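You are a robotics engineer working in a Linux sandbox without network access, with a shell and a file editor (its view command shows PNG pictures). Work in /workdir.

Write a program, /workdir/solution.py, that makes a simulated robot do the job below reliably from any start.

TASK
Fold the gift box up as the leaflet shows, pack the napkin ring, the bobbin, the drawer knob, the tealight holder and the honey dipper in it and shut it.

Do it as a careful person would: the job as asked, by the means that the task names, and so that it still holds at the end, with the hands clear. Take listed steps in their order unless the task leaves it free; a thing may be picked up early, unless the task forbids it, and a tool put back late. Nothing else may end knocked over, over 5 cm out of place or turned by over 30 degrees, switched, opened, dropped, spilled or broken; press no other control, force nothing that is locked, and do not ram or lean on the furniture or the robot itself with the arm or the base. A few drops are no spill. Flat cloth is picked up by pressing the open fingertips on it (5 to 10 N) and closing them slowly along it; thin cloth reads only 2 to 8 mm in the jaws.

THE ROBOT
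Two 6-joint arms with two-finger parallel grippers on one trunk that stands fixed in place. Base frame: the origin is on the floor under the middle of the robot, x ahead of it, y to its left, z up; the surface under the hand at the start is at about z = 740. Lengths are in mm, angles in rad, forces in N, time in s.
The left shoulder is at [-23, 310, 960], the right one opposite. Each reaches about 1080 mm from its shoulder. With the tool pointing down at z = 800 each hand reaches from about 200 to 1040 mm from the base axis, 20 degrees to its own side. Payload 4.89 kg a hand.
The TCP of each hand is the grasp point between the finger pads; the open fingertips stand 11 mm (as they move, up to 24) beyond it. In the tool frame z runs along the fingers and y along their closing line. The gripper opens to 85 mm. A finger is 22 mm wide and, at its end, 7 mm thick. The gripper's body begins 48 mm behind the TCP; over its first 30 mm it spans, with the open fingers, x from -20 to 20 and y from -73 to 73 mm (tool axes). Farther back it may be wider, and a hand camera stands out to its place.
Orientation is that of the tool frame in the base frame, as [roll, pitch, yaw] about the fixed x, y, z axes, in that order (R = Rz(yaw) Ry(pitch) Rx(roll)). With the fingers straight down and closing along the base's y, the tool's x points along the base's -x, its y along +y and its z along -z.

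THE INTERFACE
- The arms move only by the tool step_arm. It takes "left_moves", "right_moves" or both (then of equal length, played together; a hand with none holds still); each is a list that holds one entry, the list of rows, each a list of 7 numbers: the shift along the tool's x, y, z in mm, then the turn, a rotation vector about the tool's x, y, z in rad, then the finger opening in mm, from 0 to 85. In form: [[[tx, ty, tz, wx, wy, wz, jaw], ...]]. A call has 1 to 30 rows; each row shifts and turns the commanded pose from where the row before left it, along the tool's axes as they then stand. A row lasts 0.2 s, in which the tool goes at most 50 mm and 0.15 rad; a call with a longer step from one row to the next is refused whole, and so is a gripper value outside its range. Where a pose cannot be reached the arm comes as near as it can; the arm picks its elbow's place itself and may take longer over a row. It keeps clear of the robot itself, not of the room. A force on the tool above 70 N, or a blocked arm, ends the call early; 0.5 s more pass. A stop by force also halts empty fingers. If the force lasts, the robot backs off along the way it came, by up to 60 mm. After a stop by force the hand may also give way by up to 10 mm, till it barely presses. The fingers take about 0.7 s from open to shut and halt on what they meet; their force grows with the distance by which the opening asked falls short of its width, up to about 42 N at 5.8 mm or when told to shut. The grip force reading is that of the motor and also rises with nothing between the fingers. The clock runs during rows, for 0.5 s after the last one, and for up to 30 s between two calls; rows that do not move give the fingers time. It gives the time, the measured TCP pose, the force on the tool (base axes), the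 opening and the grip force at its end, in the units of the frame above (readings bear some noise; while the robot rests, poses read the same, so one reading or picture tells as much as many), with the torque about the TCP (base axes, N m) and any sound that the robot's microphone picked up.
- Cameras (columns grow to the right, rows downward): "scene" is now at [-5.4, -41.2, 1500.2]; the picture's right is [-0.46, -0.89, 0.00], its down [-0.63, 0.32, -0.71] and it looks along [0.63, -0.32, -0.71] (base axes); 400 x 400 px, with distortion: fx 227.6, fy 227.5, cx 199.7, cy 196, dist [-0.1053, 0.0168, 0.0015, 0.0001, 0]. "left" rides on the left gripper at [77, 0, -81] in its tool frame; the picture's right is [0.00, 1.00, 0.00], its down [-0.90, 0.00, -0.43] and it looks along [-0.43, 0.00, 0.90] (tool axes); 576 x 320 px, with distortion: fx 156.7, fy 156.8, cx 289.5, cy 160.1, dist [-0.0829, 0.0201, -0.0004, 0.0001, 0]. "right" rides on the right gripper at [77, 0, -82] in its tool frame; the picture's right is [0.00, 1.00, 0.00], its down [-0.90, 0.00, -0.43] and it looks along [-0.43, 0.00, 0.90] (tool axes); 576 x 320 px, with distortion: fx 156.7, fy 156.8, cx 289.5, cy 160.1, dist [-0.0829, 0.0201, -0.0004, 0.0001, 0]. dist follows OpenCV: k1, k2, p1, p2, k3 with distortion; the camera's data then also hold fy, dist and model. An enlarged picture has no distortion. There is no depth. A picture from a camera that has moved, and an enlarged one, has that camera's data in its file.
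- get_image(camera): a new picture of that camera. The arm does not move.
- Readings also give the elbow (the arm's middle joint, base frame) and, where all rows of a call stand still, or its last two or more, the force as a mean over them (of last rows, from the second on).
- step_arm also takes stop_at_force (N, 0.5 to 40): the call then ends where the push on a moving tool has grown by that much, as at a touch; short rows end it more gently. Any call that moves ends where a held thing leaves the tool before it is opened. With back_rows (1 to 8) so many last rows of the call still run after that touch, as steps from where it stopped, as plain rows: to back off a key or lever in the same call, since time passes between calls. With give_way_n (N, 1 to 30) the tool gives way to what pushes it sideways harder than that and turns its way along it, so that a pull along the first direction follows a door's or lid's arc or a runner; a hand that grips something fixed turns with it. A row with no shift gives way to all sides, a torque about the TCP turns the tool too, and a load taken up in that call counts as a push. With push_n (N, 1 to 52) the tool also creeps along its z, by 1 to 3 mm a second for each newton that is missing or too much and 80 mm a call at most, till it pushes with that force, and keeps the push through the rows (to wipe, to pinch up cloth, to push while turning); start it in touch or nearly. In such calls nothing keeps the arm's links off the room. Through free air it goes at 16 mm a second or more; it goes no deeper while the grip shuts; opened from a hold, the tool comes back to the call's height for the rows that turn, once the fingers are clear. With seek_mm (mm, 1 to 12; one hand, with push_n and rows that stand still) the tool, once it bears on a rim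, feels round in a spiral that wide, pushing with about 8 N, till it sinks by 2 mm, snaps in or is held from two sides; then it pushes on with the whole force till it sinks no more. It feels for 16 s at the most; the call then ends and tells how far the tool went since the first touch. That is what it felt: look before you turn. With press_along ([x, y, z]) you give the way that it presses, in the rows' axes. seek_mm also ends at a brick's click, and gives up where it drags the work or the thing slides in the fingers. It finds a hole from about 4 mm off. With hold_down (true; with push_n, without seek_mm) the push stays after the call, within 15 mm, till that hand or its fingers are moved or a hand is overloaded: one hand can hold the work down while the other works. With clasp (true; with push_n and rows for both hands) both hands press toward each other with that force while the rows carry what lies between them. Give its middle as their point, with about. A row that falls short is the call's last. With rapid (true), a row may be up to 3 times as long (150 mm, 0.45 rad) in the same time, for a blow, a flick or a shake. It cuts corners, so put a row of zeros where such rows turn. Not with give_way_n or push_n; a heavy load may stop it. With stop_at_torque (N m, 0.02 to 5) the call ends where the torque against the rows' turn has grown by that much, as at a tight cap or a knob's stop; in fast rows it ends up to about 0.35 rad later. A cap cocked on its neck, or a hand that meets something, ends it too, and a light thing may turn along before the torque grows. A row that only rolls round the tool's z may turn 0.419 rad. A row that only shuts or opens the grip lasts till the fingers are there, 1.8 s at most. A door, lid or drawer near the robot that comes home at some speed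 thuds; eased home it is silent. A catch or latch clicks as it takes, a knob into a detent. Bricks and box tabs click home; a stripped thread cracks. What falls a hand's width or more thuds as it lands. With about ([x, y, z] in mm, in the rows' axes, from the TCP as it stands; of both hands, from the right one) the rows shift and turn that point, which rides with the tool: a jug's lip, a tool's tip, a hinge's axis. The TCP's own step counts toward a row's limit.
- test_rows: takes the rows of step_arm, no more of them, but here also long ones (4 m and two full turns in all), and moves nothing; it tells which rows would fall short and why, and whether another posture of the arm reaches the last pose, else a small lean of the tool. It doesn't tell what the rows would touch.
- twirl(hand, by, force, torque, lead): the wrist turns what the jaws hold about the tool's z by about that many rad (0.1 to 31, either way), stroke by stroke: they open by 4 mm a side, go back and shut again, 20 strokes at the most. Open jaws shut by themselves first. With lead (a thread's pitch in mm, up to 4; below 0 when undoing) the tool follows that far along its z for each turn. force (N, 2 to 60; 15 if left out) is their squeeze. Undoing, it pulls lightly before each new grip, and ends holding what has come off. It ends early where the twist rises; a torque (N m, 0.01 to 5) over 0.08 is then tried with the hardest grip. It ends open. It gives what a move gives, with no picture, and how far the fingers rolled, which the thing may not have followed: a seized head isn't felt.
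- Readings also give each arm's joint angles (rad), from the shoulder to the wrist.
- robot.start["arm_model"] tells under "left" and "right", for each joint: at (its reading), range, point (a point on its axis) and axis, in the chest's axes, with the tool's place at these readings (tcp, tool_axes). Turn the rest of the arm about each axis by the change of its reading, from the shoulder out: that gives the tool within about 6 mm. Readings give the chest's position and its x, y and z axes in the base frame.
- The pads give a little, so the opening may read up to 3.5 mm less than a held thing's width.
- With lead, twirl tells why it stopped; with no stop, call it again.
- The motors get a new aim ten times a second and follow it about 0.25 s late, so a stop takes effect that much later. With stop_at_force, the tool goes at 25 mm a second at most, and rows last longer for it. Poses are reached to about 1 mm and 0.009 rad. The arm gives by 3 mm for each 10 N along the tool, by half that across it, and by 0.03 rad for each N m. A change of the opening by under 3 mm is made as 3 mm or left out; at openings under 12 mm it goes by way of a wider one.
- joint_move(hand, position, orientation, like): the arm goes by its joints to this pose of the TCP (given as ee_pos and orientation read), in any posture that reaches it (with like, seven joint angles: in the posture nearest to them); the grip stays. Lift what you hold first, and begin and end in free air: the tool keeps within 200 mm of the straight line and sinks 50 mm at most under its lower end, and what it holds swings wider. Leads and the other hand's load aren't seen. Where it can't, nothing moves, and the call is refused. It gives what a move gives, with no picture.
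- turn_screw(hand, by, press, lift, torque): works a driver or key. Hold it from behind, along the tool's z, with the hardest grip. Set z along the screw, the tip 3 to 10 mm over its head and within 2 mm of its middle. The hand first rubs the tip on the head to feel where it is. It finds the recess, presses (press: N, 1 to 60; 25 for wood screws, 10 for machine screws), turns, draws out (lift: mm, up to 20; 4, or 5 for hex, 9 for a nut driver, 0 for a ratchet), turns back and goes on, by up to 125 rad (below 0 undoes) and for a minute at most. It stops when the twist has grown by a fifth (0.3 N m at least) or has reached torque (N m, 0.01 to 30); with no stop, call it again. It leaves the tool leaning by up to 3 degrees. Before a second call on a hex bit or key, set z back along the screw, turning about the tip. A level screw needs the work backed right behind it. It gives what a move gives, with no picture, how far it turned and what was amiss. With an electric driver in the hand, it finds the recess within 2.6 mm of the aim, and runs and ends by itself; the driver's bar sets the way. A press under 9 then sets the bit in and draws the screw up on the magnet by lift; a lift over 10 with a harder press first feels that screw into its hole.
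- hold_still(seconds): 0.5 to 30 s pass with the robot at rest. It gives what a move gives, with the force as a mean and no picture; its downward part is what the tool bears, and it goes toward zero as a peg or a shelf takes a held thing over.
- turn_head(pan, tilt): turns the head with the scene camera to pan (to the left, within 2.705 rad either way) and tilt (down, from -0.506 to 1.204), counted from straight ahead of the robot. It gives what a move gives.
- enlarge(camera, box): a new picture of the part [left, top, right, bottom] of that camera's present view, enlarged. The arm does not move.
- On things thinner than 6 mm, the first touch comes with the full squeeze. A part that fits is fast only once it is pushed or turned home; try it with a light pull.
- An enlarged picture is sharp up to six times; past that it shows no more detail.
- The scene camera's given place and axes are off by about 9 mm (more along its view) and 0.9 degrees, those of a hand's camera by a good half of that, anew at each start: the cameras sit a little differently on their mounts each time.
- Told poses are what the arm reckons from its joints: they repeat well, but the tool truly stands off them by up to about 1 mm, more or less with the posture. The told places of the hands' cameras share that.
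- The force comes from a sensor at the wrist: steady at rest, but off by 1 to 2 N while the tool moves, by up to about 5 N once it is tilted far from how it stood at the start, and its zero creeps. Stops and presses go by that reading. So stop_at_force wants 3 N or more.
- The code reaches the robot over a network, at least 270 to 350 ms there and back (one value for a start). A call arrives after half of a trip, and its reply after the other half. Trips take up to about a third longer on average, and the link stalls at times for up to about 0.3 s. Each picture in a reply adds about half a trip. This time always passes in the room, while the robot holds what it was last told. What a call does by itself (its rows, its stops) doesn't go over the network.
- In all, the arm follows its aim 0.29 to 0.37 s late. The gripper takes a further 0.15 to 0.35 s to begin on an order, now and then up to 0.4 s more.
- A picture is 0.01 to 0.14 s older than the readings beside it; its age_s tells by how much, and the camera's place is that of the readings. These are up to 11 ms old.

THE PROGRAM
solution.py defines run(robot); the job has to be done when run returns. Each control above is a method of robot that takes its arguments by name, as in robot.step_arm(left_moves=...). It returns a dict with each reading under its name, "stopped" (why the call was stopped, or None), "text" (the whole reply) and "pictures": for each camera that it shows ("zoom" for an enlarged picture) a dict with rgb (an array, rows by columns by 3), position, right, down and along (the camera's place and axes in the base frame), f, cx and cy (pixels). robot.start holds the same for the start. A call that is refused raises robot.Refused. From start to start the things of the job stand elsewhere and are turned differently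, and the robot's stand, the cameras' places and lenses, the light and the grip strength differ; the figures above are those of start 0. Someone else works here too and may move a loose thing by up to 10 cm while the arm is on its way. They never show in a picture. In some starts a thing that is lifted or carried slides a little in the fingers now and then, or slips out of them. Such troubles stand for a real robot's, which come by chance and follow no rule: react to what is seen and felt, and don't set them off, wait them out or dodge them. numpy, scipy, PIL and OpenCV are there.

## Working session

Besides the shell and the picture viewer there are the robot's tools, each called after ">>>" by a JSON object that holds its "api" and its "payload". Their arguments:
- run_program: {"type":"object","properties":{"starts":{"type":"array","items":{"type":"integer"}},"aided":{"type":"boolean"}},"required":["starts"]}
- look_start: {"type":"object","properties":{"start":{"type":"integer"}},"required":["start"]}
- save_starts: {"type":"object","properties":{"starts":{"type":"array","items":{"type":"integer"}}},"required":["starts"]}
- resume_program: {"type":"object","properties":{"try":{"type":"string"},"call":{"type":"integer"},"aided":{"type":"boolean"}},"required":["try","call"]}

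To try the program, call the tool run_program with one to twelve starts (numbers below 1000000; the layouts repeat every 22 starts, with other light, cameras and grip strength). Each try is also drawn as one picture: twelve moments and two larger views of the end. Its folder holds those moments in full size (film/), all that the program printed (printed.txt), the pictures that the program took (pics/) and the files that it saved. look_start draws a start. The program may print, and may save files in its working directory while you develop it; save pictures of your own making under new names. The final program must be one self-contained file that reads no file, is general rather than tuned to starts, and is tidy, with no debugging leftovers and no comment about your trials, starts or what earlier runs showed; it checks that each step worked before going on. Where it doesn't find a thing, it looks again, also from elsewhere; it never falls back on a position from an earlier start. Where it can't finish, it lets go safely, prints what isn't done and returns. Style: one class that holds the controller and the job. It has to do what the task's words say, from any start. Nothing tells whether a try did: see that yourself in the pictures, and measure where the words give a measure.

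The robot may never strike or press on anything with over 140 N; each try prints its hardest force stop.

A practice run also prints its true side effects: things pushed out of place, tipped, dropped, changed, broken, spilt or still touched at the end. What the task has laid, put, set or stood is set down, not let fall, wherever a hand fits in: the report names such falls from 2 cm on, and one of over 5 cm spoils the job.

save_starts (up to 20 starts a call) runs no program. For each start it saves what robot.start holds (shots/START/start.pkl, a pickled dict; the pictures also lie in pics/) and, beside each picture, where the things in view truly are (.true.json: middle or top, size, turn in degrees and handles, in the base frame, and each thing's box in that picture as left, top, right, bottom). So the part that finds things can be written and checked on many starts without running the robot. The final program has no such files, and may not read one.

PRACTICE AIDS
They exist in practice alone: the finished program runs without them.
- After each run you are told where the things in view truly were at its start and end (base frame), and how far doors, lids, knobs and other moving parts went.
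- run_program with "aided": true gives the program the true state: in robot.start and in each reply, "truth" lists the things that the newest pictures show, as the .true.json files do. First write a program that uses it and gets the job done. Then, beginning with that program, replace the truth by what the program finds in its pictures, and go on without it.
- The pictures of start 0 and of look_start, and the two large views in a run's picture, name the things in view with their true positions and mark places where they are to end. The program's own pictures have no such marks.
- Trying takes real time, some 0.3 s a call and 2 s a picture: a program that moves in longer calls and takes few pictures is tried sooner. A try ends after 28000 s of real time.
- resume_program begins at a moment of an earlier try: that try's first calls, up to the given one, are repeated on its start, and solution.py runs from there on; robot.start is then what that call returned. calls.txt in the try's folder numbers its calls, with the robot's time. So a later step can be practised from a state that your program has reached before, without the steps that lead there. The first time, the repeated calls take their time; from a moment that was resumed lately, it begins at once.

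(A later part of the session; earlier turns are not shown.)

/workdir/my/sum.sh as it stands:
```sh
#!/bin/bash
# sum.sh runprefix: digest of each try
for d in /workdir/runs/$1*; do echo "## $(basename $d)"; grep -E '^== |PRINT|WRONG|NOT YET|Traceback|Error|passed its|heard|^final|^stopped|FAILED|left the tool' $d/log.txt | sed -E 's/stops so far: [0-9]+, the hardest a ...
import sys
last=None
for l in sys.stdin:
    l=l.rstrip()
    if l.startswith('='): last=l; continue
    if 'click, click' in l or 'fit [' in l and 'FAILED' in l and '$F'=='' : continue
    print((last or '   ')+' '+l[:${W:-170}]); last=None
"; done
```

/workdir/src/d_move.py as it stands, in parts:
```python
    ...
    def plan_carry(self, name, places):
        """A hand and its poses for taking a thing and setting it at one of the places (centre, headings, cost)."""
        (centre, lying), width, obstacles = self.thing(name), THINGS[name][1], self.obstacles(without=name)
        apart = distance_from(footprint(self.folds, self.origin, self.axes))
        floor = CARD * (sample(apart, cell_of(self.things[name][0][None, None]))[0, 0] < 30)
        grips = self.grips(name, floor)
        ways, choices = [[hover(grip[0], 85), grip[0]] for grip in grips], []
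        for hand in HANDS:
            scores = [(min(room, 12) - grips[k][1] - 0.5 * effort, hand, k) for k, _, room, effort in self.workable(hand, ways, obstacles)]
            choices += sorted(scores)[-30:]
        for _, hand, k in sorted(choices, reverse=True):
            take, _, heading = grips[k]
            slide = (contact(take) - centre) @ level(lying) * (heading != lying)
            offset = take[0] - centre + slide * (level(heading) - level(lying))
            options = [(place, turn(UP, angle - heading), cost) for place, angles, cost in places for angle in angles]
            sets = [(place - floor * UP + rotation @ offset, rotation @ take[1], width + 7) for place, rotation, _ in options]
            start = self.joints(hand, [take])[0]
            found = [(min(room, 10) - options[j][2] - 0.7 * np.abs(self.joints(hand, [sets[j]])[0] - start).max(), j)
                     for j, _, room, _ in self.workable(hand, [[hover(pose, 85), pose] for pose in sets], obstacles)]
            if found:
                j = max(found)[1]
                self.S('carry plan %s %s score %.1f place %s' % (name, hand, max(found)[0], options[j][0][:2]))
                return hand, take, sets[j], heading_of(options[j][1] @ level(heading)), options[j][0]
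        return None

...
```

```bash
cd /workdir; W=140 my/sum.sh 123 | cut -c1-160; for d in runs/123_*; do echo $d; awk '/^== napkin/,/^== shut/' $d/log.txt | grep -E "^carry plan|^set " | sed -E 's/ #.*//' | uniq | tr '\n' ';' | sed -E 's/carry plan //g; s/(napkin|drawer|tealight|honey) //g; s/  +/ /g'; echo; done
```

```text
## 123_start800096
=left lid wing#196 PRINT Trying again: the box is not where it was.
=shut#296 PRINT The box is folded, packed and shut.
=end#318 final #319 783.3 d[ 0.9 -0.3] 0.5 lid=93 BW=87 LW=97 LBE=89 RW=97 flap=87 RBE=89 LS=89 RS=89 FW=89 LFE=90 WT=89 IW=90 RFE=90
## 123_start800097
=left front ear#141  WRONG {'left front ear': (95, 81.2)}
=shut#354  ! 948.5 stopped in row 11 (left hand): the held thing left the tool
    PRINT The box is folded, packed and shut.
=end#378 final #379 963.3 d[1.4 1.1] -0.3 LBE=89 LW=98 BW=87 lid=92 LS=89 flap=87 RW=97 RBE=89 RS=89 FW=89 WT=87 IW=92 LFE=90 RFE=90
## 123_start800098
=shut#317 PRINT The box is folded, packed and shut.
=end#339 final #340 880.7 d[ 0.9 -0.2] -0.1 BW=88 RBE=89 LBE=89 RS=89 LS=89 lid=94 RW=97 LW=96 FW=89 WT=86 IW=93 LFE=90 RFE=90 flap=86
## 123_start800100
=shut#310 PRINT The box is folded, packed and shut.
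=end#332 final #333 833.8 d[-1.6 -0.9] -0.2 BW=89 LBE=90 lid=93 RBE=90 LW=98 LFE=90 RW=97 LS=90 RS=89 FW=89 WT=92 IW=87 RFE=90 flap=87
## 123_start800103
=shut#311 PRINT The box is folded, packed and shut.
=end#334 final #335 865.7 d[2.3 0.2] -0.3 LW=98 LBE=90 lid=94 BW=88 flap=86 LS=90 RW=97 LFE=90 RBE=90 RS=89 FW=89 WT=87 IW=93 RFE=90
## 123_start800104
=front wall#116  ! 405.1 stopped in row 14 (right hand): the held thing left the tool
=shut#295 PRINT The box is folded, packed and shut.
=end#317 final #318 867.8 d[-1.3 -0.5] -0.3 LBE=89 LS=90 BW=88 LW=98 LFE=90 lid=93 FW=89 RBE=89 WT=88 RS=89 RW=97 IW=92 RFE=90 flap=86
## 123_start800105
=shut#298  ! 812.2 stopped in row 3 (left hand): the held thing left the tool
    PRINT The box is folded, packed and shut.
=end#321 final #322 831.6 d[-0.4 -1.3] -0.1 LBE=89 LW=97 BW=87 lid=93 LS=89 flap=87 RW=97 RBE=89 LFE=90 RS=89 FW=89 WT=91 IW=88 RFE=90
## 123_start800108
=shut#320 PRINT The box is folded, packed and shut.
=end#342 final #343 871.0 d[ 1.3 -0.6] 0.5 BW=88 lid=94 LW=96 LBE=90 RW=97 flap=86 RBE=90 LS=90 RS=89 FW=89 WT=89 IW=90 LFE=90 RFE=90
runs/123_start800096
ring right score 9.5 place [42. 12.];set ring [ 0.3 -3.7 -3. ];bobbin right score 8.1 place [-30. -48.];set bobbin [ 2.2 -1.8 -3. ];knob right score 8.4 place [ 36. -42.];set knob [ 1.2 -4.1 -3. ];holder right score 8.2 place [-42. 12.];set holder [ 2.3 -3.1 -3. ];dipper right score 8.3 place [ 0. 66.];set dipper [ 3.9 -4.3 -3. ];
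runs/123_start800097
ring left score 9.2 place [42. 12.];set ring [-1.4 -1.4 -3. ];bobbin left score 7.7 place [-30. -48.];set bobbin [-0.5 -3.2 -3. ];knob left score 2.7 place [ 36. -36.];set knob [ 1.4 -1.9 -3. ];holder left score 6.8 place [-42. 12.];set holder [ 0. -2.6 -3. ];dipper left score 8.1 place [ 0. 66.];set dipper [ 4.1 -3.8 -3. ];
runs/123_start800098
ring left score 9.1 place [42. 12.];set ring [ 0.4 0.1 -3. ];bobbin left score 8.0 place [-30. -48.];set bobbin [-0.7 -4.5 -3. ];knob left score 7.8 place [ 36. -42.];set knob [ 0.8 -1.4 -3. ];holder left score 7.9 place [-42. 12.];set holder [ 0.2 -1.8 -3. ];dipper left score 7.7 place [ 0. 66.];set dipper [-0.6 0.9 -3. ];
runs/123_start800100
ring right score 9.5 place [42. 12.];set ring [ 0.9 -0.7 -3. ];bobbin right score 7.8 place [-30. -48.];set bobbin [ 2. -6.5 -3. ];knob right score 8.3 place [ 36. -42.];set knob [ 0.9 -3.7 -3. ];holder right score 8.6 place [-42. 12.];set holder [ 1.4 -2.1 -3. ];dipper right score 8.5 place [ 0. 66.];set dipper [-0.2 -2.8 -3. ];
runs/123_start800103
ring left score 6.9 place [42. 12.];set ring [-2.6 -1. -3. ];bobbin left score 7.7 place [-30. -48.];set bobbin [-0.2 -2.6 -3. ];knob left score 8.0 place [ 36. -42.];set knob [-0.4 -0.3 -3. ];holder left score 7.1 place [-42. 12.];set holder [-2.4 -0.7 -3. ];dipper left score 7.9 place [ 0. 66.];set dipper [ 0.4 -1. -3. ];
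runs/123_start800104
ring left score 8.9 place [42. 12.];set ring [ 1.4 0.4 -3. ];bobbin left score 7.7 place [-30. -48.];set bobbin [ 2.6 -0.6 -3. ];knob left score 8.1 place [ 36. -42.];set knob [ 3.6 -0.5 -3. ];holder left score 8.0 place [-42. 12.];set holder [ 1.3 -0.6 -3. ];dipper left score -0.6 place [ 0. 66.];dipper left score -1.9 place [ 0. 66.];set dipper [ 8.6 0.8 -3. ];
runs/123_start800105
ring right score 9.5 place [42. 12.];set ring [-0.9 -2.1 -3. ];bobbin right score 8.0 place [-30. -48.];set bobbin [ 1.1 -2.4 -3. ];knob right score 8.1 place [ 36. -42.];set knob [ 0.4 -2.2 -3. ];holder right score 8.2 place [-42. 12.];set holder [ 0.6 -3.3 -3. ];dipper right score 8.5 place [ 0. 66.];set dipper [-0.2 -2.4 -3. ];
runs/123_start800108
ring left score 9.1 place [42. 12.];set ring [-0.8 1.1 -3. ];bobbin left score -3.7 place [-24. -54.];set bobbin [-0.4 -3.1 -3. ];knob left score 8.0 place [ 36. -42.];set knob [ 2.2 0.8 -3. ];holder left score 8.1 place [-42. 12.];set holder [ 1.1 -1.1 -3. ];dipper left score 8.0 place [ 0. 66.];set dipper [-2.7 -0.1 -3. ];
```

```bash
cd /workdir/src; ls; cat final.py; ls old | tail -20
```

```text
a_head.py
a_see.py
b_motion.py
c_eyes.py
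c_fold.py
d_move.py
dev.py
e_job.py
ed.py
final.py
go.sh
mk.sh
mock.py
old
r4.sh
wrap.py
x25.py
x26.py
x27.py
x28.py
x29.py
x30.py
x31.py
import re
s=''.join(open(f).read() for f in ('a_head.py','a_see.py','b_motion.py','c_eyes.py','c_fold.py','d_move.py','e_job.py'))
out=[]
for l in s.split('\n'):
    t=l.strip()
    if t.startswith(('self.S(','self.note =')) or t.startswith('if ') and ': self.S(' in t: continue
    out.append(re.sub(r'; self\.S\(.*$','',l))
s=re.sub(r'\n{4,}','\n\n\n','\n'.join(out)).rstrip()+'\n\n\ndef run(robot):\n    GiftBoxJob(robot).run()\n'
assert 'self.S(' not in s and 'self.note ' not in s
from wrap import wrap
s=wrap(s)
compile(s,'solution.py','exec')
open('/workdir/solution.py','w').write(s)
x13.py
x14.py
x15.py
x16.py
x17.py
x18.py
x19.py
x2.py
x20.py
x21.py
x22.py
x23.py
x24.py
x3.py
x4.py
x5.py
x6.py
x7.py
x8.py
x9.py
```

```bash
cd /workdir/src; python3 final.py; cp ../solution.py old/final_124.py; wc ../solution.py; sed -n 1,520p ../solution.py
```

```text
  1993  13915 110589 ../solution.py
"""Folds a mailer box from its flat blank, packs five wooden things in it and shuts it.

Lengths are in mm. The box's frame has its origin under the middle of the base, x toward the right
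side (away from the robot), y toward the lid and z up. A pose is (TCP, tool axes, opening).
"""
import collections
import contextlib
import functools
import itertools
import re

import cv2
import numpy as np
from scipy.optimize import linear_sum_assignment
from scipy.spatial.transform import Rotation

HANDS = ("left", "right")
OTHER = {"left": "right", "right": "left"}
SIDE = {"left": -1, "right": 1}
X, Y, UP = np.eye(3)
JOINT_LOW = np.array([-2.967, -1.658, 0.035, -1.152, 0.3, -3.054])
JOINT_HIGH = np.array([2.967, 1.955, 2.77, 4.765, 2.85, 3.054])
TIP = 23.8      # from the TCP to the end of the shut fingers
CARD = 3.0
EAR_REST = -42    # the angle to which an ear is bent outward when its side is creased
TABLE = 740.0
CAMERA, SIGHT = np.array([77, 0, -81]), np.array([-0.1, 0, 0.995])    # a hand's camera and the middle of its clear view
FRAMING = {"left": [60, 0, 516, 253], "right": [60, 0, 516, 253], "scene": [20, 20, 380, 380]}
# Each hand's views of the flat blank: where along it, from how far, which way, and the way of the picture's width.
SURVEY = ((90, 400, (0, 0, -1), (0, 1, 0)), (-120, 330, (0, 0, -1), (0, -1, 0)), (100, 230, (0.5, 0, -1), (0, -1, 0)))
# Where to look for the things: from the workplace inward and along the table's edge.
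SEARCH = ((100, -330), (0, 0), (300, -330), (0, -450), (0, 330), (250, 0), (-100, -330))


def mirrored(outline):
    return [(-x, y) for x, y in outline]


def symmetric(half):
    return half + mirrored(half)[::-1]


# The blank: for each panel its parent, a point of its crease, the way it lies from there, and its outline.
FRONT_EAR = [(100.2, -98), (100.2, -158.3), (132.6, -158.3), (142.7, -139), (142.7, -98)]
BACK_EAR = [(100.2, 98), (100.2, 154), (132.6, 154), (142.7, 134.5), (142.7, 98)]
WALL = [(96.5, -98), (144.6, -98), (144.6, 98), (96.5, 98)]
WING = [(92, 156), (107, 162.5), (121, 177), (132.2, 199.5), (132.2, 321.5), (92, 336.5)]
PANELS = {
    "base": (None, (0, 101.7), (0, -1), symmetric([(96.5, -101.7), (96.5, 101.7)])),
    "right side": ("base", (96.5, 0), (1, 0), WALL),
    "left side": ("base", (-96.5, 0), (-1, 0), mirrored(WALL)),
    "right front ear": ("right side", (120, -98), (0, -1), FRONT_EAR),
    "left front ear": ("left side", (-120, -98), (0, -1), mirrored(FRONT_EAR)),
    "right back ear": ("right side", (120, 98), (0, 1), BACK_EAR),
    "left back ear": ("left side", (-120, 98), (0, 1), mirrored(BACK_EAR)),
    "front wall": ("base", (0, -101.7), (0, -1), symmetric([(96.5, -101.7), (96.5, -149.5)])),
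    "wall top": ("front wall", (0, -149.5), (0, -1), symmetric([(93.5, -149.5), (93.5, -156.2)])),
    "inner wall": ("wall top", (0, -156.2), (0, -1), symmetric([(93.5, -156.2), (91.4, -202.8)])),
    "back wall": ("base", (0, 101.7), (0, 1), symmetric([(96.5, 101.7), (96.5, 149.6)])),
    "lid": ("back wall", (0, 149.6), (0, 1), symmetric([(92, 149.6), (92, 342.6)])),
    "right lid wing": ("lid", (92, 250), (1, 0), WING),
    "left lid wing": ("lid", (-92, 250), (-1, 0), mirrored(WING)),
    "lid flap": ("lid", (0, 342.6), (0, 1), symmetric([(87, 342.6), (76.5, 383)])),
}
# The folds in their order: how far each is bent, for how many seconds, and the least angle at which it has to rest.
FOLDS = {"right side": (176, 10, 82), "left side": (176, 10, 82),
         "right front ear": (145, 0, 55), "left front ear": (145, 0, 55),
         "right back ear": (162, 0, 55), "left back ear": (162, 0, 55),
         "front wall": (140, 4, 82), "back wall": (94, 3, 27),
         "right lid wing": (180, 1, 90), "lid flap": (135, 0, 52), "left lid wing": (180, 1, 90)}
# The things to pack, in that order: length, width, brightness and warmth of colour, and the place for each in the box.
THINGS = {"napkin ring": (44, 44, 235, 0.26), "bobbin": (33, 33, 450, 0.11), "drawer knob": (34, 34, 215, 0.12),
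          "tealight holder": (55, 55, 350, 0.18), "honey dipper": (123, 23, 310, 0.19)}
SLOTS = {"napkin ring": (42, 12), "bobbin": (-28, -46), "drawer knob": (36, -44),
         "tealight holder": (-42, 10), "honey dipper": (0, 64)}
# Pivots along the blank, each with the point of its right edge to push on while that is flat and once it is raised.
SWINGS = {286: ((142.7, -120), (102, -75)), 360: ((144.6, -60), (102, -60)), -100: ((132.2, 300), (97, 300))}
# Where the holding hand may press, by the part of the box.
BASE_SPOTS = list(itertools.product((-50, -20, 20, 50), (-70, -25, 25, 70)))
REAR_SPOTS = list(itertools.product((-40, 0, 40), (20, 50, 75)))
FRONT_SPOTS = list(itertools.product((-40, 0, 40), (-45, -15)))
LID_SPOTS = list(itertools.product((-50, -20, 20, 50), (185, 225, 265, 305)))


class Trouble(Exception):
    """A step could not be done."""


class Astray(Trouble):
    """The box does not seem to be where it was."""


class OutOfReach(Trouble):
    """A hand fell short of its place."""


def unit(v):
    v = np.asarray(v, float)
    return v / np.linalg.norm(v, axis=-1, keepdims=True)


def sin(degrees):
    return np.sin(np.radians(degrees))


def cos(degrees):
    return np.cos(np.radians(degrees))


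def level(heading):
    return np.array([cos(heading), sin(heading), 0])


def heading_of(v):
    return np.degrees(np.arctan2(v[1], v[0]))


def wrapped(degrees):
    return (degrees + 180) % 360 - 180


def turn(axis, degrees):
    return Rotation.from_rotvec(np.asarray(axis, float) * np.radians(degrees)).as_matrix()


def tool_axes(z, x=None, y=None):
    """Tool axes with the fingers along z, and x or y as near as can be to the one given."""
    z = unit(z)
    x = unit(np.cross(y, z)) if x is None else unit(x - z * (x @ z))
    return np.column_stack([x, np.cross(z, x), z])


def leaning(heading, tilt, spin=0):
    """Tool axes for a hand that leans toward a heading; at spin 0 its camera is on top."""
    toward = level(heading)
    return tool_axes(-cos(tilt) * UP - sin(tilt) * toward, x=sin(tilt) * UP - cos(tilt) * toward) @ turn(UP, spin)


def tip_length(jaw):
    return np.interp(jaw, [0, 20, 40, 60, 72, 85], [TIP, 24.1, 22.7, 18.9, 15.5, 10.8])


def touching(point, axes, way=-UP):
    """The pose in which the shut fingers' foremost edge, seen along way, is at the point."""
    corner = axes @ (np.clip(5 * way @ axes, -1, 1) * [11, 7, 0] + [0, 0, TIP])
    return point - corner, axes, 0


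def contact(pose):
    """Where shut fingers in this pose touch a level face."""
    return 2 * pose[0] - touching(pose[0], pose[1])[0]


def shifted(pose, shift):
    return (pose[0] + shift, *pose[1:])


def hover(pose, height=75):
    """The pose lifted until the fingertips are that high over the table."""
    place, axes, jaw = pose
    tip = place[2] + tip_length(jaw) * axes[2, 2] - 11 * abs(axes[2, 0]) - (7 + jaw / 2) * abs(axes[2, 1])
    return shifted(pose, max(0, height - tip) * UP)


def with_lid(pose, angle):
    """A pose over the flat lid, moved along with the point under it as the lid rises by that angle."""
    return shifted(pose, max(0, contact(pose)[1] - 101.7) * (sin(angle) * UP + (cos(angle) - 1) * Y))


def crease_of(name, folds=None, along=0):
    """A point of a panel's crease, the way the panel lies when unfolded and the way it folds to."""
    parent, point, way, _ = PANELS[name]
    rotation, shift = panel_frames(folds or {})[parent]
    point = np.array([*point + along * np.abs(way[::-1]), CARD / 2])
    return rotation @ point + shift, rotation @ [*way, 0], rotation @ UP


def pushing(crease, radius, angles, axes):
    """Poses in which shut fingers bear on a panel's outer face as it stands at these angles."""
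    point, out, up = crease
    normals = [cos(a) * up - sin(a) * out for a in angles]
    return [touching(point + radius * (cos(a) * out + sin(a) * up) - CARD / 2 * normal, axes, normal)
            for a, normal in zip(angles, normals)]


def beside(crease, axes, far, high):
    """The pose of upright shut fingers whose inner lower edge is so far out from a crease and so high."""
    return crease[0] + crease[1] * (far + 11) + UP * (high + TIP), axes, 0


def astride(crease, way, far, high, lean, jaw):
    """The pose in which the outer fingertip is so far out from the front wall's crease and so high."""
    point, out, _ = crease
    across, along = UP * sin(lean) - out * cos(lean), -out * sin(lean) - UP * cos(lean)
    place = point + out * far + UP * high + across * jaw / 2 - along * tip_length(jaw)
    return place, tool_axes(along, y=way * across), jaw


def nipping(crease, way, inside, high, lean):
    """The pose in which the outer finger holds the front wall upright and the inner fingertip is at that place."""
    jaw = (inside + 1) / cos(lean) if lean > 0 else (inside + 1) * cos(lean) + (high - 48.5) * sin(lean)
    return astride(crease, way, jaw * cos(lean) - inside, high - jaw * sin(lean), lean, jaw)


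def rolled(crease, way, angle):
    """The nipping pose in which the inner wall is rolled over by that angle."""
    inside, high = 6.7 + 36 * sin(angle) - 1.5 * cos(angle), 48.5 + 36 * cos(angle) + 1.5 * sin(angle)
    return nipping(crease, way, inside, high, np.interp(angle, [70, 150], [40, -10]))


def between(start, poses, step):
    """The poses with others between them, so that no row is longer than step."""
    path = []
    for pose in poses:
        twist = Rotation.from_matrix(start[1].T @ pose[1]).as_rotvec()
        rows = max(1, int(np.ceil(max(np.linalg.norm(pose[0] - start[0]) / step, np.linalg.norm(twist) / 0.14))))
        for k in np.arange(1, rows + 1) / rows:
            axes = start[1] @ Rotation.from_rotvec(k * twist).as_matrix()
            path.append((start[0] + k * (pose[0] - start[0]), axes, pose[2]))
        start = pose
    return path


def panel_frames(folds):
    """For each panel the turn and shift that take it from the flat blank to its place in the box's frame."""
    frames = {None: (np.eye(3), np.zeros(3))}
    for name, (parent, crease, way, _) in PANELS.items():
        rotation, shift = frames[parent]
        own = turn([way[1], -way[0], 0], folds.get(name, 0))
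        crease = np.array([*crease, CARD / 2])
        frames[name] = rotation @ own, shift + rotation @ (crease - own @ crease)
    return frames


def outline_of(name, frames, height=CARD / 2):
    rotation, shift = frames[name]
    return np.array([(x, y, height) for x, y in PANELS[name][3]]) @ rotation.T + shift


def shoulder(hand):
    return np.array([60.0, -420.0 * SIDE[hand], 960.0])


def joints_for(hand, poses):
    """Joint angles with the elbow up for each pose; NaN where it is out of reach."""
    side = SIDE[hand]
    place, axes = np.array([p[0] for p in poses]), np.array([p[1] for p in poses])
    along = axes[:, :, 2]
    wrist = place - 242 * along - shoulder(hand)
    with np.errstate(invalid="ignore"):
        pan = np.arctan2(wrist[:, 1], wrist[:, 0]) - np.arcsin(134 * side / np.hypot(wrist[:, 0], wrist[:, 1]))
        out = np.outer(np.cos(pan), X) + np.outer(np.sin(pan), Y)
        across = np.cross(UP, out)
        link = unit(np.cross(along, across))
        far, high = ((wrist - 100 * link) * out).sum(1), (wrist - 100 * link)[:, 2]
        elbow = np.arccos((far ** 2 + high ** 2 - 425 ** 2 - 392 ** 2) / (2 * 425 * 392))
    lift = np.arctan2(far, high) - np.arctan2(392 * np.sin(elbow), 425 + 392 * np.cos(elbow))
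    pitch = (lift + elbow + np.arctan2(link[:, 2], (link * out).sum(1)) + 1.3) % (2 * np.pi) - 1.3
    yaw = np.arccos(np.clip(side * (along * across).sum(1), -1, 1))
    roll = side * np.arctan2((link * axes[:, :, 1]).sum(1), -(link * axes[:, :, 0]).sum(1))
    return np.column_stack([side * pan, lift, elbow, pitch, yaw, roll])


RADII = np.array([60, 50, 55, 38, 40, 40, 40, 40, 27, 24, 19, 16, 16, 11, 11], float)
SLACK = np.repeat([10, -8], [5, 10])    # added to the radii against a moving panel, which may swing wider than planned
FINGERS = 13    # where the fingers begin among an arm's capsules


def arm_shape(hand, q, jaw=0):
    """TCP, tool axes and the ends of the capsules that enclose the arm, for each row of joint angles."""
    side, q = SIDE[hand], np.atleast_2d(q)[:, :, None]
    out = np.cos(side * q[:, 0]) * X + np.sin(side * q[:, 0]) * Y
    across = side * np.cross(UP, out)
    upper, fore = (np.sin(a) * out + np.cos(a) * UP for a in (q[:, 1], q[:, 1] + q[:, 2]))
    pitch = q[:, 3] - q[:, 1] - q[:, 2]
    link = np.cos(pitch) * out + np.sin(pitch) * UP
    z = np.cos(q[:, 4]) * across + np.sin(q[:, 4]) * (np.sin(pitch) * out - np.cos(pitch) * UP)
    x = side * np.cross(link, z) * np.sin(q[:, 5]) - link * np.cos(q[:, 5])
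    y = np.cross(z, x)
    root = shoulder(hand) + 138 * across
    elbow = root - 131 * across + 425 * upper
    first = elbow + 392 * fore
    second = first + 127 * across
    wrist = second + 100 * link
    tcp = wrist + 242 * z
    half, tip = np.reshape(jaw, (-1, 1)) / 2, np.reshape(tip_length(jaw), (-1, 1))

    def at(a, b, c):
        return tcp + a * x + b * y + c * z
    ends = [(root - 100 * across, root + 20 * across), (root, root + 400 * upper),
            (elbow + 20 * across, elbow + 140 * across), (elbow, first), (first - 20 * across, second),
            (second - 10 * link, wrist + 10 * link), (wrist - 20 * z, wrist + 100 * z),
            (at(0, 0, -142), at(0, 0, -88)), (at(45, 0, -108), at(81, 0, -99)),
            (at(-38, -12, -106), at(-38, 12, -106)), (at(0, -47, -66), at(0, 47, -66))]
    ends += [(at(0, k * (half + 14), tip - 47), at(0, k * (48 + half / 4), -62)) for k in (-1, 1)]
    ends += [(at(0, k * (half + 1), tip - 10), at(0, k * (half + 6), tip - 40)) for k in (-1, 1)]
    return tcp, np.stack([x, y, z], -1), np.array(ends).transpose(2, 0, 1, 3)


def gaps(ends, radii, others, other_radii):
    """Least gap between two sets of capsules, (..., n, 2, 3) and (..., m, 2, 3)."""
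    a, b = ends[..., :, None, :, :], others[..., None, :, :, :]
    u, v, w = a[..., 1, :] - a[..., 0, :], b[..., 1, :] - b[..., 0, :], a[..., 0, :] - b[..., 0, :]
    uu, vv, uv, uw, vw = (np.einsum("...i,...i", p, q) for p, q in ((u, u), (v, v), (u, v), (u, w), (v, w)))
    s = np.clip((uv * vw - uw * vv) / (uu * vv - uv * uv + 1e-3), 0, 1)
    t = np.clip((uv * s + vw) / (vv + 1e-6), 0, 1)
    s = np.clip((uv * t - uw) / (uu + 1e-6), 0, 1)
    apart = np.linalg.norm(w + u * s[..., None] - v * t[..., None], axis=-1)
    return (apart - radii[:, None] - other_radii).min((-1, -2))


def joint_course(hand, stops):
    """Joint angles, row by row, through joint-space stops, easing in and out of each leg."""
    rows = []
    for a, b in zip(stops, stops[1:]):
        tcp, axes, _ = arm_shape(hand, np.linspace(a, b, 9))
        twist = Rotation.from_matrix(axes[:-1].transpose(0, 2, 1) @ axes[1:]).magnitude().max()
        span = 8 * max(np.linalg.norm(np.diff(tcp, axis=0), axis=1).max() / 100, twist / 0.42)
        count = int(np.ceil(max(1.25 * span, np.sqrt(4 * span), 1)))
        speed = np.minimum(1, 5 * np.minimum(np.arange(count) + 0.5, np.arange(count)[::-1] + 0.5) / count)
        rows += list(a + np.outer(np.cumsum(speed) / speed.sum(), b - a))
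    return np.array(rows)


LOOKING = [leaning(*angles) for angles in itertools.product(range(0, 360, 30), (0, 15, 30, 45, 60), range(0, 360, 45))]
HOLDING = [leaning(*angles)
           for angles in itertools.product(range(0, 360, 20), (25, 35, 45), (0, 35, -35, 90, -90, 180))]


AROUND = unit([p for p in itertools.product((-1, 0, 1), repeat=3) if any(p)])


def camera_pose(view, mount):
    return view["place"] + view["axes"] @ mount[:3], view["axes"] @ Rotation.from_rotvec(mount[3:]).as_matrix()


def project(view, mount, points):
    """Columns and rows at which points show in a picture."""
    place, axes = camera_pose(view, mount)
    local = (points - place) @ axes
    return view["f"] * local[..., :2] / np.maximum(local[..., 2:], 5) + view["centre"]


def sample(image, pixels, border=0):
    pixels = np.clip(pixels, -1e4, 1e4).astype(np.float32)
    return cv2.remap(image, pixels[..., 0], pixels[..., 1], cv2.INTER_LINEAR, borderValue=border)


def shadow(view, mount, solids, scale=1):
    """The part of a picture that convex solids, given by their corners, cover."""
    place, axes = camera_pose(view, mount)
    mask = np.zeros(np.multiply(view["rgb"].shape[:2], scale), np.uint8)
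    for corners in solids:
        corners = corners[(corners - place) @ axes[:, 2] > 12]
        if len(corners) > 2:
            pixels = (project(view, mount, corners) + 0.5) * scale - 0.5
            cv2.fillConvexPoly(mask, cv2.convexHull(np.round(8 * pixels).astype(np.int32)), 1, shift=3)
    return mask


def warmth(rgb):
    """How far toward the brown of card and wood each pixel's colour lies; the table and the floor are at or below 0."""
    return (rgb[..., 0] - rgb[..., 2]) / (rgb.sum(-1) + 30)


def is_washed_out(picture):
    return (picture["rgb"].max(-1) > 250).mean() > 0.25


def white_balance(view):
    """Gains that take a camera's colour cast out, given a wide view, whose coolest part is the table's grey top."""
    lit = (view["clear"] > 0) & (view["rgb"].sum(-1) > 110)
    cast = np.percentile(warmth(view["rgb"])[lit], 5) + 0.028
    return np.exp(1.6 * cast * np.array([-1, 0, 1])).astype(np.float32)


def panel_solids(frames):
    return [np.vstack([outline_of(name, frames, z) for z in (0, CARD)]) for name in PANELS]


@functools.cache
def rim_points():
    """Points along the edges of both faces of each panel: its index, the point, and a point just further on."""
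    rows = []
    for index, (*_, outline) in enumerate(PANELS.values()):
        for (a, b), z in itertools.product(zip(np.array(outline), np.roll(outline, 1, 0)), (0, CARD)):
            count = int(np.linalg.norm(b - a) / 4)
            for k in (np.arange(count) + 0.5) / max(count, 1):
                rows.append([index, *(a + k * (b - a)), z, *(a + k * (b - a) + unit(b - a)), z])
    rows = np.array(rows)
    return rows[:, 0].astype(int), rows[:, 1:4], rows[:, 4:]


def placed(frames, panels, points):
    rotations, shifts = (np.array([frames[name][k] for name in PANELS])[panels] for k in (0, 1))
    return np.einsum("nij,nj->ni", rotations, points) + shifts


def match_outline(view, mount, frames, reach):
    """Pairs points on the box's outline with the card's edge, sought up to reach pixels off.

    Returns their indices among the rim points, outward normals and edge pixels, and how many points were sought.
    """
    panels, points, further = rim_points()
    pixels = project(view, mount, placed(frames, panels, points))
    along = project(view, mount, placed(frames, panels, further)) - pixels
    normals = unit(along[:, ::-1] * [1, -1] + 1e-9)
    cover = shadow(view, mount, panel_solids(frames), 3)

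    def covered(offsets):
        return sample(cover, 3 * (pixels[:, None] + normals[:, None] * np.reshape(offsets, (-1, 1))) + 1, 1) > 0
    normals[covered([1.5])[:, 0]] *= -1
    keep = ~covered([0.6, 1.5, 3, 5]).any(1) & covered([-0.8, -1.5]).all(1) & (np.linalg.norm(along, axis=1) > 0.15)
    keep &= sample(view["clear"], pixels[:, None] + normals[:, None] * np.c_[[-3, 0, 3]]).all(1)
    index, pixels, normals = np.flatnonzero(keep), pixels[keep], normals[keep]
    if not len(index):
        return index, normals, pixels, 0
    steps = np.arange(-reach - 2, reach + 2.1, 0.5)
    lines = pixels[:, None] + normals[:, None] * steps[:, None]
    colours, clear = sample(view["rgb"], lines), sample(view["clear"], lines)
    brown, warm = colours[..., 0] - colours[..., 2], warmth(colours)
    fall = brown[:, 2:-6] - brown[:, 6:-2]
    inner, outer = warm[:, :-8], warm[:, 8:]
    valid = (inner - outer > 0.07) & (inner > 0.08) & (outer < 0.09) & (clear[:, :-8] & clear[:, 8:] > 0)
    steps = steps[4:-4]
    peak = np.where(valid, fall * (1.3 - np.abs(steps) / reach), 0).argmax(1)
    near = np.abs(np.arange(len(steps)) - peak[:, None]) <= 4
    weights = np.maximum(fall - 0.5 * (fall * near).max(1, keepdims=True), 0) * near
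    found = valid.any(1) & (weights.sum(1) > 0)
    offsets = (weights[found] @ steps) / weights[found].sum(1)
    return index[found], normals[found], pixels[found] + normals[found] * offsets[:, None], len(index)


CELL = 4.0
GRID = np.stack(np.meshgrid(np.arange(0, 1500, CELL), np.arange(-1100, 1100, CELL), indexing="ij"), -1)


def cell_of(points):
    """Column and row of level places on maps of the table."""
    return (np.asarray(points)[..., 1::-1] - GRID[0, 0, ::-1]) / CELL


def overhead(view, mount, height):
    """A picture laid onto the level plane at that height: its colours, and where the robot is not in the way."""
    points = np.dstack([GRID, np.full(GRID.shape[:2], height)])
    pixels = project(view, mount, points)
    colours = sample(view["rgb"], pixels)
    steep = np.linalg.norm(GRID - view["place"][:2], axis=-1) < 2.2 * (view["place"][2] - height)
    return colours, (sample(view["clear"], pixels) > 0) & (colours.sum(-1) > 110) & steep


def footprint(folds, origin, axes, eye=None):
    """The cells of the table that the box covers, from above or as seen from eye."""
    mask = np.zeros(GRID.shape[:2], np.uint8)
    for corners in panel_solids(panel_frames(folds)):
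        corners = corners @ axes.T + origin
        if eye is not None:
            corners = eye + (corners - eye) * (eye[2] - origin[2]) / np.maximum(eye[2] - corners[:, 2:], 50)
        cv2.fillConvexPoly(mask, cv2.convexHull(np.round(cell_of(corners)).astype(np.int32)), 1)
    return mask


def disc(radius):
    return cv2.getStructuringElement(cv2.MORPH_ELLIPSE, (2 * int(radius / CELL) + 1,) * 2)


def distance_from(mask):
    return CELL * cv2.distanceTransform((mask == 0).astype(np.uint8), cv2.DIST_L2, 5)


def search_box(views, mounts, folds, origin, headings):
    """Where the box, thought to be near origin, fits the pictures best: the share that agrees, origin and heading."""
    votes = []
    for view in views:
        colours, seen = overhead(view, mounts[view["camera"]], origin[2])
        votes.append(np.pad(np.clip((warmth(colours) - 0.07) * 25, -1, 1) * seen, 120))
    column, row = np.round(cell_of(origin)).astype(int)
    best = (-np.inf,)
    for heading in headings:
        scores, total = 0, 0
        for view, vote in zip(views, votes):
            covered = np.pad(footprint(folds, origin, turn(UP, heading), view["place"]), 120)
            shape = covered[row:row + 241, column:column + 241]
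            stencil = np.where(shape, 1.0, -1.0 * (distance_from(shape) < 40)).astype(np.float32)
            scores, total = scores + cv2.matchTemplate(vote, stencil, cv2.TM_CCORR), total + np.abs(stencil).sum()
        best = max(best, (scores.max() / total, heading, *np.unravel_index(scores.argmax(), scores.shape)))
    return best[0], np.r_[GRID[best[2:]], origin[2]], best[1]


def bare_table(maps, near):
    """For each map how much each cell looks like the table's top, from 0 to 1, its colour taken around near."""
    looks = []
    for colours, seen in maps:
        weight = cv2.GaussianBlur(seen.astype(np.float32), (0, 0), 1.2)
        tint = cv2.GaussianBlur(warmth(colours) * seen, (0, 0), 1.2) / np.maximum(weight, 0.01)
        around = tint[near & seen & (tint < 0.06)]
        if len(around) > 300:
            looks.append(np.where(weight > 0.9, np.clip(1 - (tint - np.percentile(around, 30)) / 0.04, 0, 1), np.nan))
    return np.array(looks)


def strongest_edge(looks, skip, headings):
    """The straight line along which the table most clearly begins: its inward normal and offset."""
    slopes = np.stack(np.gradient(looks, axis=(1, 2)), -1)
    slopes = np.nansum(slopes, 0) / np.maximum(np.isfinite(slopes).sum(0), 1)
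    strong = (np.linalg.norm(slopes, axis=-1) > 0.06) & ~skip
    best = (0,)
    for heading in headings:
        normal = np.array([cos(heading), sin(heading)])
        votes = np.bincount(np.round(GRID[strong] @ normal / 2 + 1000).astype(int), slopes[strong] @ normal)
        votes = np.convolve(votes, [1, 2, 3, 4, 3, 2, 1], "same")
        best = max(best, (votes.max(), heading, 2.0 * (votes.argmax() - 1000)))
    return np.array([cos(best[1]), sin(best[1]), 0]), best[2]


def smoothed(values, weights, sigma):
    weights = weights.astype(np.float32)
    total = cv2.GaussianBlur(weights, (0, 0), sigma)
    return cv2.GaussianBlur(values * weights, (0, 0), sigma) / np.maximum(total, 1e-4)
```

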